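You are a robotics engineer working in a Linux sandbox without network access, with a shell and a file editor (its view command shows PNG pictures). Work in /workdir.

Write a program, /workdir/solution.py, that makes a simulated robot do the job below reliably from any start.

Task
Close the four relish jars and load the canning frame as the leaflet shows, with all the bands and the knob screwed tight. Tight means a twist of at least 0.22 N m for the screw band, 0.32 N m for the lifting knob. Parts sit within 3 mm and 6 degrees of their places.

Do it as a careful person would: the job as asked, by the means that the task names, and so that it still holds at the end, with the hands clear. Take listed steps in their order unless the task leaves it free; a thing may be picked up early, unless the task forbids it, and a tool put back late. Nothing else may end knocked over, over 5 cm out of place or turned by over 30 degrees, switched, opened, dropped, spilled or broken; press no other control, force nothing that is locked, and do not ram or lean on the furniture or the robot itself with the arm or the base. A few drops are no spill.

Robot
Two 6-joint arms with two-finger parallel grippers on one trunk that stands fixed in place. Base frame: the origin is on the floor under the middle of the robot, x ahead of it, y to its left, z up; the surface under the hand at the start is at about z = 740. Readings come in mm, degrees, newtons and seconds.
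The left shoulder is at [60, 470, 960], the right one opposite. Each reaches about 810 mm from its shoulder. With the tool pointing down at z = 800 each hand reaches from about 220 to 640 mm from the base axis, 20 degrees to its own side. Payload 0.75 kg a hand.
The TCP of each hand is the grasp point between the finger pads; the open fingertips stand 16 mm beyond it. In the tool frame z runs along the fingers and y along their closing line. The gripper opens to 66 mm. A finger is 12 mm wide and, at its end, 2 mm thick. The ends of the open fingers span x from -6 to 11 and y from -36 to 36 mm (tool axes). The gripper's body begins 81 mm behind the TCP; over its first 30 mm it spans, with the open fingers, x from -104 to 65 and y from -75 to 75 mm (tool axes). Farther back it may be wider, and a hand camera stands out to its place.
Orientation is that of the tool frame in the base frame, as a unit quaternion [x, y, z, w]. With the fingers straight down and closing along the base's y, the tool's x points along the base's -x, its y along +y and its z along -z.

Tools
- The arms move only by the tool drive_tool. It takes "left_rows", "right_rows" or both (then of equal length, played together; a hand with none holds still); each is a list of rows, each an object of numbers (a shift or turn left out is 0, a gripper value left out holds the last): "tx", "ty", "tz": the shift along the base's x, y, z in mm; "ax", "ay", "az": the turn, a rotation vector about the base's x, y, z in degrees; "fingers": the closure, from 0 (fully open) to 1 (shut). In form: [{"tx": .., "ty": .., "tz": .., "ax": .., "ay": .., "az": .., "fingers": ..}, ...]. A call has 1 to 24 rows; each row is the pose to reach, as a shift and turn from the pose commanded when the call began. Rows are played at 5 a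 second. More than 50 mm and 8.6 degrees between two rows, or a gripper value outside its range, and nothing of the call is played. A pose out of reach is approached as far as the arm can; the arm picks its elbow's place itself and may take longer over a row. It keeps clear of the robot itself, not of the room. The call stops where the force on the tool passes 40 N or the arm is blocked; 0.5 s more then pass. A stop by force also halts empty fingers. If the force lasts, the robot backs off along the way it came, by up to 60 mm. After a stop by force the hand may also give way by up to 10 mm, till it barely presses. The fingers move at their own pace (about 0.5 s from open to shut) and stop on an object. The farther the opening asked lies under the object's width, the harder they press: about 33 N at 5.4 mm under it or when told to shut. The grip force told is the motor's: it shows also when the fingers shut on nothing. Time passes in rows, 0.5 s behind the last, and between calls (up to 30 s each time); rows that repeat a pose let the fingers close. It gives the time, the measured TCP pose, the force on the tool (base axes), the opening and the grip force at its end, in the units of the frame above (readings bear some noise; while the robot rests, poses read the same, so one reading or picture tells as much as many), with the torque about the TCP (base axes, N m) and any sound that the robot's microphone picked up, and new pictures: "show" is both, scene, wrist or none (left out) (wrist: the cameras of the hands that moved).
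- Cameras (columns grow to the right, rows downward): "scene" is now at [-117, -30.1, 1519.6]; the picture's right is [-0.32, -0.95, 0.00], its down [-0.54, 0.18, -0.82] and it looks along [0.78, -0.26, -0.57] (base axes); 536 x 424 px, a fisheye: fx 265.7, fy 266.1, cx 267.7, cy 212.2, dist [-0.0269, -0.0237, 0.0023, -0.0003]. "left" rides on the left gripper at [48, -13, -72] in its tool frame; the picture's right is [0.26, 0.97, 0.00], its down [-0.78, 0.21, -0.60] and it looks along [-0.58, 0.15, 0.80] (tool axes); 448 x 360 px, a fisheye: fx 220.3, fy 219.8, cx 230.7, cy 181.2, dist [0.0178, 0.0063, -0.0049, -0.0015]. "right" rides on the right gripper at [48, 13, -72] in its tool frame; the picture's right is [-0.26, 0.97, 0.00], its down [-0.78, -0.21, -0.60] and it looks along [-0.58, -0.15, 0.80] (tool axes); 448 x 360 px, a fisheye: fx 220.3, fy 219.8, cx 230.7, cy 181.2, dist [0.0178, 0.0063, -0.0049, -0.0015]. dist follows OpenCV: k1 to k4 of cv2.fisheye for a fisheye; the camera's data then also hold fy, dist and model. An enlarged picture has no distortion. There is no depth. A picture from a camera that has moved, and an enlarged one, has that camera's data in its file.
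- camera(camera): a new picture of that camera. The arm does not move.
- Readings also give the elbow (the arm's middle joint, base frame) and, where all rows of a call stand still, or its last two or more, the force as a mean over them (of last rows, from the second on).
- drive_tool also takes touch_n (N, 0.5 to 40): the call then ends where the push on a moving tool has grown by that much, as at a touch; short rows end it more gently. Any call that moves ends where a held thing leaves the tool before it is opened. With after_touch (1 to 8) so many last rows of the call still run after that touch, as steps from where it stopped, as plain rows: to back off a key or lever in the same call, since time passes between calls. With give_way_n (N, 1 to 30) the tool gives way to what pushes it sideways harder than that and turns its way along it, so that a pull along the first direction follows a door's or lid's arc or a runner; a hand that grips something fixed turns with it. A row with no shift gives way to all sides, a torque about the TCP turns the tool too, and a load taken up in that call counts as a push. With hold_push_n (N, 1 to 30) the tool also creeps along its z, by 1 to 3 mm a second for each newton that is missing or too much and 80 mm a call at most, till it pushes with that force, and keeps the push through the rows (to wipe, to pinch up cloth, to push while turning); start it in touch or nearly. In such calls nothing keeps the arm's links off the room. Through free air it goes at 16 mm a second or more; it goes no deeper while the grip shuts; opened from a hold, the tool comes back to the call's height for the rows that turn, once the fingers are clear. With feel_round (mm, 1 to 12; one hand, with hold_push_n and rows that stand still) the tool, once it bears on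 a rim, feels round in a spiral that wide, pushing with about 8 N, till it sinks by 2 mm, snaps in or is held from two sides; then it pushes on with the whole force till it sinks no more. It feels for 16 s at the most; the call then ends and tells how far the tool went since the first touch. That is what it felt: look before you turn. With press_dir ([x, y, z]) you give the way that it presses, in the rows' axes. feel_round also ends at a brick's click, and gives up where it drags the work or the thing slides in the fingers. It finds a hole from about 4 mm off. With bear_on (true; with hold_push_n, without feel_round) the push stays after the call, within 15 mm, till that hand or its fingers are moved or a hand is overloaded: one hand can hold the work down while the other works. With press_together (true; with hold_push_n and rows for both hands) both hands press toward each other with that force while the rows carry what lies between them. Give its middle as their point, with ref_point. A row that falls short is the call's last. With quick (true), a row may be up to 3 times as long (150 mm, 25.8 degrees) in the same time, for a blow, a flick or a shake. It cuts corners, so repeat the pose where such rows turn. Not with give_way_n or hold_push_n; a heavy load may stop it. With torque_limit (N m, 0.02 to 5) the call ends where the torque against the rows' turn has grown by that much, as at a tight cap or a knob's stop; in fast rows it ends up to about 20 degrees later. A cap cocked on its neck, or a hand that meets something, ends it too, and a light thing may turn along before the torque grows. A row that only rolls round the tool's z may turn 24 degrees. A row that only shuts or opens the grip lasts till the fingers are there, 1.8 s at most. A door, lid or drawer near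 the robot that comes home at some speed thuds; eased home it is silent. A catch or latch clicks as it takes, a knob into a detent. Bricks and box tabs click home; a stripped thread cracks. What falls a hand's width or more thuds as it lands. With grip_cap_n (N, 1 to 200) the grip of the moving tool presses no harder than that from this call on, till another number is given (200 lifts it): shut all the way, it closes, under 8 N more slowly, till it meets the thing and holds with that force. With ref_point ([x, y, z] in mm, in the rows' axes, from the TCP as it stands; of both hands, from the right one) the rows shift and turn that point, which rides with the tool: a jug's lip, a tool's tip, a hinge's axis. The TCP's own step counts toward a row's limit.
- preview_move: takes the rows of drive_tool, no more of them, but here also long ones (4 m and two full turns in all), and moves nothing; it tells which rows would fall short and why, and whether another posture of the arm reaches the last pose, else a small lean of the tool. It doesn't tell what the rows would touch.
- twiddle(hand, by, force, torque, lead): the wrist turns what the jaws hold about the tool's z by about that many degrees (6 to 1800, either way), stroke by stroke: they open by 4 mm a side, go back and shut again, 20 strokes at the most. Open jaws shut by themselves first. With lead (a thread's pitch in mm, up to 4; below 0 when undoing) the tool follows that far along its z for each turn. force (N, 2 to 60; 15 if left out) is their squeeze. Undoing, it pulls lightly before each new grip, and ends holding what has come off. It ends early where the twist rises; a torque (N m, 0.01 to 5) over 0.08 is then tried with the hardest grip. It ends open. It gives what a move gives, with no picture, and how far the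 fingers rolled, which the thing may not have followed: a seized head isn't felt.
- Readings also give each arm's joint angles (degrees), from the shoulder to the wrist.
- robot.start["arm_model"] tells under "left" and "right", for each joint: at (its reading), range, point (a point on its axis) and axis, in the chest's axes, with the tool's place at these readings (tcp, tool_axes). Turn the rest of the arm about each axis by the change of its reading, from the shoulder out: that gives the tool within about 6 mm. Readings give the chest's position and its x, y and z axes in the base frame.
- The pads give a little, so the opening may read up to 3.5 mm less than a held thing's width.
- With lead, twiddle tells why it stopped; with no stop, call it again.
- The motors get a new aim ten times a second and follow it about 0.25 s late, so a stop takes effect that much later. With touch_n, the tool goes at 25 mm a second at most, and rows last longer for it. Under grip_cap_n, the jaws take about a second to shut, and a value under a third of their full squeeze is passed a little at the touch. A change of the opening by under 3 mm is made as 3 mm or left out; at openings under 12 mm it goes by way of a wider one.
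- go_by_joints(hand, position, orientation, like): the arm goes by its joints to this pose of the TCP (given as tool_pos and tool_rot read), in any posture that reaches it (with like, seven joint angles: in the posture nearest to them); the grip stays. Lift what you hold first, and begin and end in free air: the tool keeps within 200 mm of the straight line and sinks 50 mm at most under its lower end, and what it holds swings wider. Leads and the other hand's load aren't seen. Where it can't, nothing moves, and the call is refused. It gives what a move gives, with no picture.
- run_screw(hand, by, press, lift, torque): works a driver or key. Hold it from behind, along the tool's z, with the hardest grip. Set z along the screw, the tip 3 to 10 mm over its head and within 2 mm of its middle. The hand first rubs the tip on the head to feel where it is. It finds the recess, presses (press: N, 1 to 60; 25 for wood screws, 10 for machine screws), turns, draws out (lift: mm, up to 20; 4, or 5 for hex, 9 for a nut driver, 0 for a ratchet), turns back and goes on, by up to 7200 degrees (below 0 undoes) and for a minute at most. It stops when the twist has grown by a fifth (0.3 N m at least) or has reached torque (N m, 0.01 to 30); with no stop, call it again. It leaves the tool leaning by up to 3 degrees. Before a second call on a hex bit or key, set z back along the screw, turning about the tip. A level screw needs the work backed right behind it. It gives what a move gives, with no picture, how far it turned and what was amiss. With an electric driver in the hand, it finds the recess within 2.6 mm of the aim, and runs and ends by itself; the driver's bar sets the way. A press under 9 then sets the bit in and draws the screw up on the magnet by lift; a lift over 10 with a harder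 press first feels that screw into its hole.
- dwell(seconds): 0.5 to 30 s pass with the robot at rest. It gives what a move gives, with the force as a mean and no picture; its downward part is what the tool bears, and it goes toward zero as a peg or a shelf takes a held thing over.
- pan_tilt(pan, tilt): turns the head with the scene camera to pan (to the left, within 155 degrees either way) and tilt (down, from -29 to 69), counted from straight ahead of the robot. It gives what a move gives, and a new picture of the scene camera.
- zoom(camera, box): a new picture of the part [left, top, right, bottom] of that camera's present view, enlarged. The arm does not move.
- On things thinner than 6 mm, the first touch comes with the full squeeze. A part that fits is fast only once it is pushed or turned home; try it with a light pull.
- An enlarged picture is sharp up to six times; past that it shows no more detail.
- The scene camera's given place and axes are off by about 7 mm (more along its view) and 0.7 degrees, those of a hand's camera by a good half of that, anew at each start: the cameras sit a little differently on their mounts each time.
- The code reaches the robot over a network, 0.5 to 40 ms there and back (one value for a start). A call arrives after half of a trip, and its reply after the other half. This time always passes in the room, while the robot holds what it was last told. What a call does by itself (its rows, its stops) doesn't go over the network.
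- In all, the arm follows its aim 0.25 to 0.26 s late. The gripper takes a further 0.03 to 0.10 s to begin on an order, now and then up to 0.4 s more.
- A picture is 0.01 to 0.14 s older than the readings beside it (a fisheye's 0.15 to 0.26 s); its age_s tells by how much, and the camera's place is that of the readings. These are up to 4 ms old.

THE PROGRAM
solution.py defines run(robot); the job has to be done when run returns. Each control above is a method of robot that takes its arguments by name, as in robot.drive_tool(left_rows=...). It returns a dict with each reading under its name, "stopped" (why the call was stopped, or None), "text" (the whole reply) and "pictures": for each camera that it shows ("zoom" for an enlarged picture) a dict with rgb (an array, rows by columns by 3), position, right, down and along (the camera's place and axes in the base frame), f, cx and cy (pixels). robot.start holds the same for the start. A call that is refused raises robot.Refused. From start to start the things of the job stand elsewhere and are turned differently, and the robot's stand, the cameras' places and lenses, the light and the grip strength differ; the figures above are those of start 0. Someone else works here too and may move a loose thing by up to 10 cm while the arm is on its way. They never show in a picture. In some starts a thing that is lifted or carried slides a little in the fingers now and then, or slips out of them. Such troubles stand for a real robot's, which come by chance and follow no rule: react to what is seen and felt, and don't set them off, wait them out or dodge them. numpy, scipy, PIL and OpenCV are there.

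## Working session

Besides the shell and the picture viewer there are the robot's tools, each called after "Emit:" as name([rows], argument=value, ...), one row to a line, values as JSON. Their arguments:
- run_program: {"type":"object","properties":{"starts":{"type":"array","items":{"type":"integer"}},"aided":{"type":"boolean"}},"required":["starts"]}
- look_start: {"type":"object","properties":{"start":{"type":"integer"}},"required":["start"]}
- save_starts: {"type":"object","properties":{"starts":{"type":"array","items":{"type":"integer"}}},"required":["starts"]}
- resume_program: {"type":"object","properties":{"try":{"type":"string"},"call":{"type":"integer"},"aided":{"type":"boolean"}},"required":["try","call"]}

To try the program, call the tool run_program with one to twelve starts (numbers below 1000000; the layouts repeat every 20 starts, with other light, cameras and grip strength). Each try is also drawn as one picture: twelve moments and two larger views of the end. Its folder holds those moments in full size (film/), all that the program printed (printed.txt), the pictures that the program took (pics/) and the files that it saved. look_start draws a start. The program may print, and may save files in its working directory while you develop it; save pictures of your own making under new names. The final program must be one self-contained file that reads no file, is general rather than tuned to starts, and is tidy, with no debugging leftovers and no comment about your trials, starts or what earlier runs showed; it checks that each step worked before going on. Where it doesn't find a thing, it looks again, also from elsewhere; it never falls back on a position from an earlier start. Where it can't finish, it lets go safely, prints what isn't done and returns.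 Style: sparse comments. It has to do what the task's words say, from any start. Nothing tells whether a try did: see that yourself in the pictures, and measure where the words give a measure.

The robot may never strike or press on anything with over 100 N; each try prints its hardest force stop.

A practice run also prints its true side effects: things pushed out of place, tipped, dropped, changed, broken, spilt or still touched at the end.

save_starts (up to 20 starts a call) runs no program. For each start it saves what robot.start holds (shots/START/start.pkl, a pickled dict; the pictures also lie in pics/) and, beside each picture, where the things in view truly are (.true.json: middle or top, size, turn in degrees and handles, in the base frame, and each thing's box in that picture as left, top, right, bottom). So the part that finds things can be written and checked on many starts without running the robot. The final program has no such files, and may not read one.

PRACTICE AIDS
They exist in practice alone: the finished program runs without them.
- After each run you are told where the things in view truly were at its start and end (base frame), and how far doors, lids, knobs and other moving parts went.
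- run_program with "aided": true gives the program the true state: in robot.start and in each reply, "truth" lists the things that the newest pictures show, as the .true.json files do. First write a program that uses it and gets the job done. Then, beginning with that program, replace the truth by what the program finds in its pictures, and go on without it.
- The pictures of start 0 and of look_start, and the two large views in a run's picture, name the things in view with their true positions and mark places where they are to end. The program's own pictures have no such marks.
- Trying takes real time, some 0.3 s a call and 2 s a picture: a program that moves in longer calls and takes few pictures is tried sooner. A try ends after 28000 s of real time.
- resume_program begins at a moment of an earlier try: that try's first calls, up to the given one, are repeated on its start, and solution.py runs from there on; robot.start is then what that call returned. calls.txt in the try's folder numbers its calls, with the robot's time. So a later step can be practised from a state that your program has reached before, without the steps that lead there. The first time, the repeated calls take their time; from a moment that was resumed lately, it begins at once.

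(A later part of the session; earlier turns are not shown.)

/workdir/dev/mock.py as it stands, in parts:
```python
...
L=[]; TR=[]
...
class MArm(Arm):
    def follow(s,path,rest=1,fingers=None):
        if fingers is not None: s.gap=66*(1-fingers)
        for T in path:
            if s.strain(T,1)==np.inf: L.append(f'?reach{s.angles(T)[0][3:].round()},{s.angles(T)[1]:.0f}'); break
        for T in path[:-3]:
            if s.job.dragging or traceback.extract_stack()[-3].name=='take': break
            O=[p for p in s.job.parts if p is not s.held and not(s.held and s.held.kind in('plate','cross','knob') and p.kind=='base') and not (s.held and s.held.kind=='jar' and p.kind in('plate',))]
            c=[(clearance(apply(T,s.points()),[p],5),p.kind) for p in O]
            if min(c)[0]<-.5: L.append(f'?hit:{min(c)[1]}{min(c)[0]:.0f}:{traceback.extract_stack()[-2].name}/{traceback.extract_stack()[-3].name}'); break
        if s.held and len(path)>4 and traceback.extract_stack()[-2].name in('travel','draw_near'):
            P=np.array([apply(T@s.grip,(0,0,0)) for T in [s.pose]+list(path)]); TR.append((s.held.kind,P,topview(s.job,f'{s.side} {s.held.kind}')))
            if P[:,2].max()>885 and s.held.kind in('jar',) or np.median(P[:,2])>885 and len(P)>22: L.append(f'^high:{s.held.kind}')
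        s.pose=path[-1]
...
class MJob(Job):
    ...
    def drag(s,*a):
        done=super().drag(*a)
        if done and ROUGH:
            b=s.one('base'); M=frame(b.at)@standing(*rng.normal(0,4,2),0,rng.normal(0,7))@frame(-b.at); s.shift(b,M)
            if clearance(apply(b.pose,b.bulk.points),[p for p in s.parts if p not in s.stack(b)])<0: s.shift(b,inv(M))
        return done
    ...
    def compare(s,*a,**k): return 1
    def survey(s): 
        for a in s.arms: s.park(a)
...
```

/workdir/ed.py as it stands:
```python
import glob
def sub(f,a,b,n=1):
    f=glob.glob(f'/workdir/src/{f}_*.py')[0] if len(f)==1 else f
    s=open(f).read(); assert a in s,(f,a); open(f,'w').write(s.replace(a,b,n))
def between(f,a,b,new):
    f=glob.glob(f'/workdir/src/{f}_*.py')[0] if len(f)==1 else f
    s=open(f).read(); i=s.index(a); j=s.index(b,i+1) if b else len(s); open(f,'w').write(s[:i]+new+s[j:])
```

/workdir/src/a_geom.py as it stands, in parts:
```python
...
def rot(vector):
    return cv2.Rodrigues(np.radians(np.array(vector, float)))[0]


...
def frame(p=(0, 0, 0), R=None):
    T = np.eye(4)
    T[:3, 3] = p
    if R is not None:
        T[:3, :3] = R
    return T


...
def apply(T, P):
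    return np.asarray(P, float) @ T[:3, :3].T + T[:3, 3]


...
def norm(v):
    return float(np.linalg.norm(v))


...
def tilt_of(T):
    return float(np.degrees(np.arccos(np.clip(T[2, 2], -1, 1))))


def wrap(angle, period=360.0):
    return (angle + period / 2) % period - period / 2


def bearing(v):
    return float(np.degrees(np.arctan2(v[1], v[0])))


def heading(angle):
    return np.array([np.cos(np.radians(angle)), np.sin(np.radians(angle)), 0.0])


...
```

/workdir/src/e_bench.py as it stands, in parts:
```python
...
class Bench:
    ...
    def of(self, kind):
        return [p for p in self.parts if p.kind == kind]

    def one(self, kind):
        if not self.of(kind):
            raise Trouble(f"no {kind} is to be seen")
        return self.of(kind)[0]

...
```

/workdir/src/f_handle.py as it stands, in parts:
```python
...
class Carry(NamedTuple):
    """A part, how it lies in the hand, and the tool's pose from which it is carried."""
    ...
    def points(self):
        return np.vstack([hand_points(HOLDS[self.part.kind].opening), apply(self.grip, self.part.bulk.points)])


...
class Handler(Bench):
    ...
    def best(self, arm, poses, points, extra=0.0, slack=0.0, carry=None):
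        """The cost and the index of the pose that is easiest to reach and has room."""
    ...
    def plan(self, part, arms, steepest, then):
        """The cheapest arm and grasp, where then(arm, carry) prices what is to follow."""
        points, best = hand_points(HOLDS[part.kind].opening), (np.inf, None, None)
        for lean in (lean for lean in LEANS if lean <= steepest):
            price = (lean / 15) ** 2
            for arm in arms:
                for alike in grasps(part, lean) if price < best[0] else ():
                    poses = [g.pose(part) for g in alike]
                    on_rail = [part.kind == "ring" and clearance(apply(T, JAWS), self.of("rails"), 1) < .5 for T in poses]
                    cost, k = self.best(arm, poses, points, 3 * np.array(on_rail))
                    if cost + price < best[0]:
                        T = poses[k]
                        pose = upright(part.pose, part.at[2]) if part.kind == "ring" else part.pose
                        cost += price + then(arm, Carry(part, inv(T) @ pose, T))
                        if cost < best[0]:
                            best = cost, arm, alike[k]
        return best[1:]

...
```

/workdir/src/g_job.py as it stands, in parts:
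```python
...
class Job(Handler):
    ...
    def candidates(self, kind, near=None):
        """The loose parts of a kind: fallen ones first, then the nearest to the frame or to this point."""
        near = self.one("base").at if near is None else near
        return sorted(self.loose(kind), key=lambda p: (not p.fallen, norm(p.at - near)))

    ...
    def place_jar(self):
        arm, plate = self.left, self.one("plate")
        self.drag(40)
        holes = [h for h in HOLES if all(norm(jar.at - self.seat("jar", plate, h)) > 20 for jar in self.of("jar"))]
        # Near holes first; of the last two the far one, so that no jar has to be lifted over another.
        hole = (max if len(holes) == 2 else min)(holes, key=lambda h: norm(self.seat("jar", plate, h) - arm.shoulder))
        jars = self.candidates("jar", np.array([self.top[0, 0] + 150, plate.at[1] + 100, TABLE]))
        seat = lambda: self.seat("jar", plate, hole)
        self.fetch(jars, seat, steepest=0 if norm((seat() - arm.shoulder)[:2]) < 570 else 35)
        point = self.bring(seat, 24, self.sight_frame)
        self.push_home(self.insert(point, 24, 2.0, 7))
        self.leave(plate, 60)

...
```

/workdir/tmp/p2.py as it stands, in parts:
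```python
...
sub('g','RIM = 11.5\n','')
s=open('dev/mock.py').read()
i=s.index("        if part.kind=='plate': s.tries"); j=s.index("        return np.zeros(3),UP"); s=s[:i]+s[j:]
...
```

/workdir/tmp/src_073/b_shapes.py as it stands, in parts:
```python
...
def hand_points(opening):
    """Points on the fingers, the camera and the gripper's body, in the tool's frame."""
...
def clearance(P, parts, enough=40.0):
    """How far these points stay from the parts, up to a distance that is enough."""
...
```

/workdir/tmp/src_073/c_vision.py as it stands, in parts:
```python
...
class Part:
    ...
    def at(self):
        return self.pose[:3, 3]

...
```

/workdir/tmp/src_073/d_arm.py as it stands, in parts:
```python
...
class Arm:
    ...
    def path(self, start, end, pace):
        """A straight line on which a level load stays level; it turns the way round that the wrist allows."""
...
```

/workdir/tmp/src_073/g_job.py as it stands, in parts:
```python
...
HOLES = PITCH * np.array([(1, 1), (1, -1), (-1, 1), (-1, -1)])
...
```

```bash
cd /workdir && python - <<'E'
from ed import *
m='dev/mock.py'
sub(m,"    tries=0\n","""    def place_jar(s):
        k=sum(p.done for p in s.of('jar'))
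        if os.environ.get('FALL') and k==seed//20%4 and not hasattr(s,'fell'):
            s.drag(40); s.fell=1; jar=s.candidates('jar',s.one('base').at+(0,200,0))[0]; B=s.one('base').pose; O=[p for p in s.parts if p is not jar]; mode=os.environ['FALL']
            for _ in range(2000):
                a=rng.uniform(0,360); side=rng.choice([90,180]); Rr=rot({'lie':90,'tilt':rng.uniform(35,52),'stand':0}[mode]*heading(a))
                if mode=='lie': c=apply(B,rot((0,0,90*rng.integers(4)))@(rng.uniform(110,170),rng.uniform(-110,110),28.2)); ok=(c-B[:3,3])@(-.6,.8,0)>0
                elif mode=='stand': c=apply(B,(*rng.uniform(-75,75,2),73.6)); ok=True
                else: c=apply(B,(*HOLES[rng.integers(4)],53))+Rr[:,2]*(14,14,0); ok=True
                jar.pose=frame(c-Rr[:,2]*37.5,Rr); P=apply(jar.pose,jar.bulk.points); low,high=s.top
                if ok and clearance(P,[p for p in O if mode=='lie' or p.kind!='plate'])>-.5 and (c[:2]>low+30).all() and (c[:2]<high-30).all(): break
            jar.fallen=True; jar.level=jar.at[2]; L.append(f'FELL{apply(inv(B),c)[:2].round()}r{norm((c-s.left.shoulder)[:2]):.0f}h{wrap(bearing(Rr[:,2])-bearing(c-s.left.shoulder)):.0f}')
        super().place_jar()
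    tries=0
""")
sub(m,"def survey(s): ","def survey(s,*a): ")
E
export OMP_NUM_THREADS=1 OPENBLAS_NUM_THREADS=1; (FALL=lie ROUGH=.01 UPTO=jar4 timeout 280 python dev/mock.py $(seq 0 3 119) > tmp/m1.txt 2>&1 & (FALL=tilt ROUGH=.01 UPTO=jar4 timeout 140 python dev/mock.py $(seq 1 7 119); FALL=stand ROUGH=.01 UPTO=jar4 timeout 140 python dev/mock.py $(seq 2 9 119)) > tmp/m2.txt 2>&1; wait); cat tmp/m1.txt tmp/m2.txt | sed -E 's/ \[.*FELL/ /; s/the jar is out of reach/R/g' | cut -c1-150
```

```text
0 [-167.   30.]r394h52 jL10 DRAGl0>491 j0 j0 jL10 j0 jL35 j0 [528. 316.]
3 [-147.   67.]r427h21 DRAGl10>573 jL10 DRAGl10>500 j0 j0 j0 jL40 j0 [546. 375.]
6 [-59. 165.]r414h-9 jL10 j0 j0 DRAGl0>472 j0 jL10 j0 [511. 327.]
9 [-38. 156.]r531h129 jL10 j0 j0 DRAGl10>527 j0 DRAGl0>474 jL20 j0 [525. 339.]
12 [-99. 155.]r369h-93 jL10 j0 j0 j0 j0 [492. 194.]
15 [ 97. 152.]r667h10 j0 j0 j30 !!R !!R !!R !!R FAILED [605. 257.]
18 [-135.  -43.]r419h-155 DRAGl0>530 jL15 ^high:jar j0 j0 DRAGl0>473 jL25 j0 jL40 j0 [515. 336.]
21 [-145.   40.]r476h-65 j20 j15 j30 j30 [595. 152.]
24 [ 54. 125.]r528h159 DRAGl0>535 jL10 j0 DRAGl0>466 jL15 j0 jL40 j0 [521. 401.]
27 [ 89. 157.]r621h-92 j0 DRAGl0>469 jL30 j0 !!R !!R !!R !!R FAILED [528. 422.]
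30 [ 57. 148.]r541h-28 DRAGl0>517 j0 j10 !!R !!R !!R !!R FAILED [544. 289.]
33 [-48. 170.]r446h164 jL10 ^high:jar DRAGl0>472 j0 j0 jL15 j0 [515. 331.]
36 [-80. 149.]r387h152 jL10 j0 j10 DRAGl0>475 jL10 j0 [514. 334.]
39 [-34. 156.]r383h158 jL10 j0 j0 j0 [497. 255.]
42 [-122.  108.]r418h34 DRAGl10>556 jL10 DRAGl0>477 j0 jL30 j0 [525. 375.]
45 [-25. 155.]r471h-140 jL10 j0 j0 [558. 351.]
48 [-167.  -68.]r478h-58 DRAGl10>468 jL20 j0 jL35 j0 [508. 333.]
51 [ -5. 160.]r412h89 jL10 j0 j0 [468. 256.]
54 [-49. 156.]r338h-135 jL10 j0 j0 [449. 202.]
57 [-10. 153.]r414h103 jL10 j0 jL35 j0 [506. 328.]
60 [ 67. 127.]r537h-140 DRAGl0>472 jL10 j0 [500. 308.]
63 [135. 106.]r590h-78 DRAGl0>434 !!R !!R !!R !!R FAILED [488. 397.]
66 [-168.  -47.]r387h-91 DRAGl0>470 jL10 j0 [523. 384.]
69 [ 72. 155.]r538h-144 jL10 j0 [504. 333.]
72 [ 98. 128.]r496h99 DRAGl0>467 jL10 j0 [482. 261.]
75 [-50. 156.]r491h-155 j30 DRAGl25>551 j10 [613. 401.]
78 [-129.   20.]r346h-62 DRAGl0>497 jL10 j0 [551. 404.]
81 [-59. 138.]r527h78 j0 j25 !!R !!R !!R !!R FAILED [592. 159.]
84 [158. 107.]r633h36 j0 DRAGl0>467 jL15 j0 jL40 j0 !!R !!R !!R !!R FAILED [527. 408.]
87 [ -1. 128.]r565h68 DRAGl0>535 j0 j0 j30 !!R !!R !!R !!R FAILED [573. 322.]
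90 [ 64. 168.]r618h-56 j0 j0 j15 !!R !!R !!R !!R FAILED [554. 208.]
93 [ 58. 161.]r530h159 jL10 DRAGl0>469 j0 j0 j0 jL15 j0 [508. 331.]
96 [-166. -108.]r471h-151 jL15 j0 j0 j10 DRAGl0>472 jL10 j0 [510. 328.]
99 [-155.   20.]r362h-154 jL10 j0 j0 j0 j0 [502. 256.]
102 [-170.   17.]r413h50 jL10 j0 j15 DRAGl15>475 jL30 j0 [527. 379.]
105 [-165.  -24.]r361h81 jL10 j0 j10 DRAGl0>466 j0 [519. 427.]
108 [-29. 151.]r449h-40 jL10 DRAGl0>507 j0 j0 jL35 j0 [543. 316.]
111 [ 99. 136.]r489h-141 DRAGl0>479 jL10 j0 j0 j0 [467. 213.]
114 [ 99. 123.]r506h88 DRAGl0>505 jL10 j0 DRAGl0>431 j0 j0 [467. 328.]
117 [-131.   18.]r430h-156 DRAGl10>473 j0 jL15 j0 jL35 j0 [530. 392.]
1 [-30. -42.]r612h20 jL20 j0 j10 j30 jL25 DRAGl20>444 j0 [478. 324.]
8 [-45. -34.]r547h140 jL40 j0 j0 DRAGl0>489 j0 jL35 j0 [527. 351.]
15 [49. 46.]r624h43 j0 j0 j20 !!R !!R !!R !!R FAILED [605. 257.]
22 [ 50. -41.]r626h33 jL20 j0 j15 DRAGl10>474 jL35 j0 [512. 359.]
29 [50. 38.]r577h-5 jL10 j0 j10 DRAGl0>467 jL20 j0 [509. 344.]
36 [-45.  33.]r477h-79 jL40 ?hit:jar-15:travel/set_down j0 j10 DRAGl0>475 jL10 j0 [516. 329.]
43 [ 48. -33.]r577h67 jL40 j15 !!R !!R !!R !!R FAILED [554. 303.]
50 [-31.  38.]r467h9 jL10 ?hit:jar-14:travel/set_down j0 j0 [543. 303.]
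57 [-45. -49.]r453h-85 j0 ?hit:jar-15:travel/set_down j0 jL35 j0 [506. 328.]
64 [-33.  46.]r422h54 jL30 ?hit:jar-15:travel/set_down j0 [525. 390.]
71 [-50. -35.]r440h174 jL10 ?hit:jar-14:travel/set_down j0 [478. 250.]
78 [-35. -47.]r460h-15 jL15 ?hit:jar-15:travel/set_down j0 [513. 333.]
85 [48. 36.]r566h-12 j0 j0 j10 !!R !!R !!R !!R FAILED [566. 295.]
92 [39. 50.]r529h117 j0 j0 j0 j0 j0 [492. 202.]
99 [-52. -42.]r479h-129 j0 j0 j0 j0 j0 [502. 256.]
106 [ 42. -32.]r558h95 jL10 j0 j0 DRAGl0>460 jL10 j0 [496. 334.]
113 [-50.  42.]r458h-166 j0 ?hit:jar-15:travel/set_down DRAGl0>466 j0 j0 jL15 j0 [504. 344.]
2 [-60. -69.]r539h38 j0 j0 j15 DRAGl15>474 jL30 j0 [525. 381.]
11 [-67. -70.]r431h39 j0 j0 j0 j0 [471. 263.]
20 [-38. -26.]r503h27 j0 DRAGl0>491 j0 jL30 j0 [530. 328.]
29 [56. -7.]r595h18 jL10 j0 j10 DRAGl0>467 jL20 j0 [507. 346.]
38 [-33. -65.]r540h32 j0 DRAGl0>472 jL20 j0 jL40 j0 [517. 338.]
47 [ 7. 10.]r540h10 j0 DRAGl0>474 jL35 j0 [532. 492.]
56 [ 52. -28.]r578h30 j0 DRAGl0>470 jL10 j0 [510. 331.]
65 [19. 36.]r493h2 j0 [530. 423.]
74 [51. 51.]r547h29 j0 [467. 181.]
83 [ 49. -21.]r587h17 jL10 j0 j0 j10 DRAGl0>474 jL45 j0 [523. 389.]
92 [35. 39.]r528h26 j0 j0 j0 j0 [492. 202.]
101 [ 41. -70.]r701h33 j35 j30 DRAGl15>499 jL25 j0 [544. 345.]
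110 [25. 69.]r566h11 j0 j10 DRAGl0>483 j0 [531. 391.]
119 [-62. -61.]r466h34 j0 j0 DRAGl0>469 j0 [501. 335.]
```

```bash
cd /workdir && python - <<'E'
from ed import *
sub('f','''                        cost += price + then(arm, Carry(part, inv(T) @ pose, T))
''','''                        slant = 180 - tilt_of(inv(T) @ pose)
                        cost += (max(lean, slant) / 15) ** 2
                        cost += then(arm, Carry(part, inv(T) @ pose, T)) if slant < 66 and cost < best[0] else np.inf
''')
sub('g','''for jar in self.of("jar"))]''','''for jar in self.of("jar") if jar.on)]''')
sub('dev/mock.py',"if min(c)[0]<-.5: L.append(","if min(c)[0]<-.5 and V: print('HIT',s.held and s.held.kind,path.index(T) if 0 else [T is X for X in path].index(True),len(path),T[:3,3],(T@s.grip)[:3,3],[(p.kind,p.at,round(clearance(apply(T,hand_points(round(s.gap))),[p],5))) for p in O if clearance(apply(T,s.points()),[p],5)<0])\n            if min(c)[0]<-.5: L.append(")
E
export OMP_NUM_THREADS=1 OPENBLAS_NUM_THREADS=1; FALL=tilt ROUGH=.01 UPTO=jar4 timeout 140 python dev/mock.py 50 | cut -c1-250 | tail -7
```

```text
drag [559.93 238.33 740.  ] [-20.  70.   0.] left Grasp(facing=np.int64(-30), lean=0, roll=0, side=0) [array([-20.,  70.,   0.])]
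fetch jar [552.85 445.65 740.  ] left True Grasp(facing=np.int64(0), lean=0, roll=0, side=0)
fetch jar [479.74 340.88 768.08] left False Grasp(facing=np.float64(-187.48586276420465), lean=25, roll=180, side=0)
HIT jar 0 26 [523.35 335.15 851.14] [479.74 340.88 809.88] [('jar', array([497.15, 338.59, 746.  ]), 5)]
fetch jar [580.57 488.52 740.  ] left True Grasp(facing=np.int64(0), lean=0, roll=0, side=0)
fetch jar [417.41 446.25 740.  ] left True Grasp(facing=np.int64(0), lean=0, roll=0, side=0)
50 [425. 146.] 6s DRAGl25>612 p15 DRAGl20>553 j0 DRAGl0>506 j0 FELL[-31.  38.]r467h9 jL25 ?hit:jar-14:travel/set_down j0 j0 [543. 303.]
```

```bash
cd /workdir; ls; wc -l src/*.py dev/*.py; cat mk.sh; cat allmock.sh
```

```text
__pycache__
allmock.sh
dbg.py
dev
ed.py
final.py
last.sh
lg.sh
mk.sh
pic.py
pics
runs
shots
solution.py
src
start0
tmp
tr.py
   125 src/a_geom.py
   225 src/b_shapes.py
   326 src/c_vision.py
   291 src/d_arm.py
   324 src/e_bench.py
   453 src/f_handle.py
   590 src/g_job.py
    16 dev/an8.py
    38 dev/an8b.py
    31 dev/an8c.py
    18 dev/an8d.py
    15 dev/an8e.py
    24 dev/d1.py
   123 dev/devlib.py
   170 dev/devlib_old.py
    32 dev/dims.py
    12 dev/dump.py
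    35 dev/e1.py
    23 dev/e10.py
    11 dev/e11.py
    22 dev/e12.py
    12 dev/e13.py
     6 dev/e14.py
    28 dev/e15.py
    23 dev/e16.py
    19 dev/e17.py
    19 dev/e18.py
    17 dev/e19.py
    36 dev/e2.py
    17 dev/e20.py
    17 dev/e21.py
    19 dev/e22.py
    33 dev/e3.py
    34 dev/e4.py
    39 dev/e5.py
     3 dev/e6.py
    14 dev/e7.py
    15 dev/e8.py
    18 dev/e9.py
    18 dev/hl.py
    21 dev/inject.py
    22 dev/kin0.py
    13 dev/leafs.py
    64 dev/lib0.py
    35 dev/load.py
   147 dev/mock.py
    10 dev/mont.py
    13 dev/plot.py
    22 dev/stats.py
    16 dev/t_find.py
    29 dev/t_leaf.py
    10 dev/t_one.py
    26 dev/t_stock.py
    25 dev/tiles.py
    43 dev/util.py
    21 dev/vw.py
     3 dev/x1.py
  3811 total
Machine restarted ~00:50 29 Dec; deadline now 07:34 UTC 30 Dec
Knob: catch at underside z115.4 (118.6 on tip), ~1760deg to seat, grip holds >0.63Nm; eccentric grip drags frame (059 ck s4 1740, end 1744)
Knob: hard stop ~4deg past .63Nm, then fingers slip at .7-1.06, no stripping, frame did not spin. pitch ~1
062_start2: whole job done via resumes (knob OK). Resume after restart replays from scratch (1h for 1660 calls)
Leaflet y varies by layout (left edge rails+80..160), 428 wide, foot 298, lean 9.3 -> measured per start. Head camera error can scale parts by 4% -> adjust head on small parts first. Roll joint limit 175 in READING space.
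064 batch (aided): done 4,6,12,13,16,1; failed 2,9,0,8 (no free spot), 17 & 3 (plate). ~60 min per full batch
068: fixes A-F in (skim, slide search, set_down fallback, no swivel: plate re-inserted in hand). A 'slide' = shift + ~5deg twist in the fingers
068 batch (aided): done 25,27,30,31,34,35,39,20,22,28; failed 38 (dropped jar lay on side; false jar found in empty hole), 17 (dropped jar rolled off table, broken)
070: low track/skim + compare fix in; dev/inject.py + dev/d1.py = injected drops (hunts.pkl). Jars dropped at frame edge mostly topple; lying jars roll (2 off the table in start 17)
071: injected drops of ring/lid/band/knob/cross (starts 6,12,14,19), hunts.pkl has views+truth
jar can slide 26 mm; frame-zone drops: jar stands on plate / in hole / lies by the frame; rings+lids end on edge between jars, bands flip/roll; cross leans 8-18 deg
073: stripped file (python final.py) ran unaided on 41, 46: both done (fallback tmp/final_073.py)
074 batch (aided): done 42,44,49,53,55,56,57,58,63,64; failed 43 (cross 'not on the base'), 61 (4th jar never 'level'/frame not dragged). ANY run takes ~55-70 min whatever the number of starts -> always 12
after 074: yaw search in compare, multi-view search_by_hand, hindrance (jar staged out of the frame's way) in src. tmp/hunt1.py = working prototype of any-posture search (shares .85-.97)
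#!/bin/bash
# mk.sh "python overrides | dev file names" [RUN TAG]
cd /workdir
cat src/[a-g]_*.py dev/devlib.py dev/inject.py > solution.py
if [ -n "$2" ]; then f=$(ls runs/$2*/ck/$3.pkl); echo "BLOB='$(base64 -w0 $f)'" >> solution.py; python -c "import pickle;print('$f call',pickle.load(open('$f','rb'))['n'])"; fi
w=${1%% *}; if [ -f "dev/$w.py" ]; then cat dev/$w.py >> solution.py; echo "${1#$w}" | sed 's/^ //' >> solution.py; else echo "$1" >> solution.py; fi
python -m py_compile solution.py
#!/bin/bash
cd /workdir; export OMP_NUM_THREADS=1 OPENBLAS_NUM_THREADS=1
(timeout 1100 python dev/mock.py 0 1 2 3 4 5 6 7 8 9 > tmp/m1.txt 2>&1 &  timeout 1100 python dev/mock.py 10 11 12 13 14 15 16 17 18 19 > tmp/m2.txt 2>&1; wait); cat tmp/m1.txt tmp/m2.txt | cut -c1-${1:-700}
```

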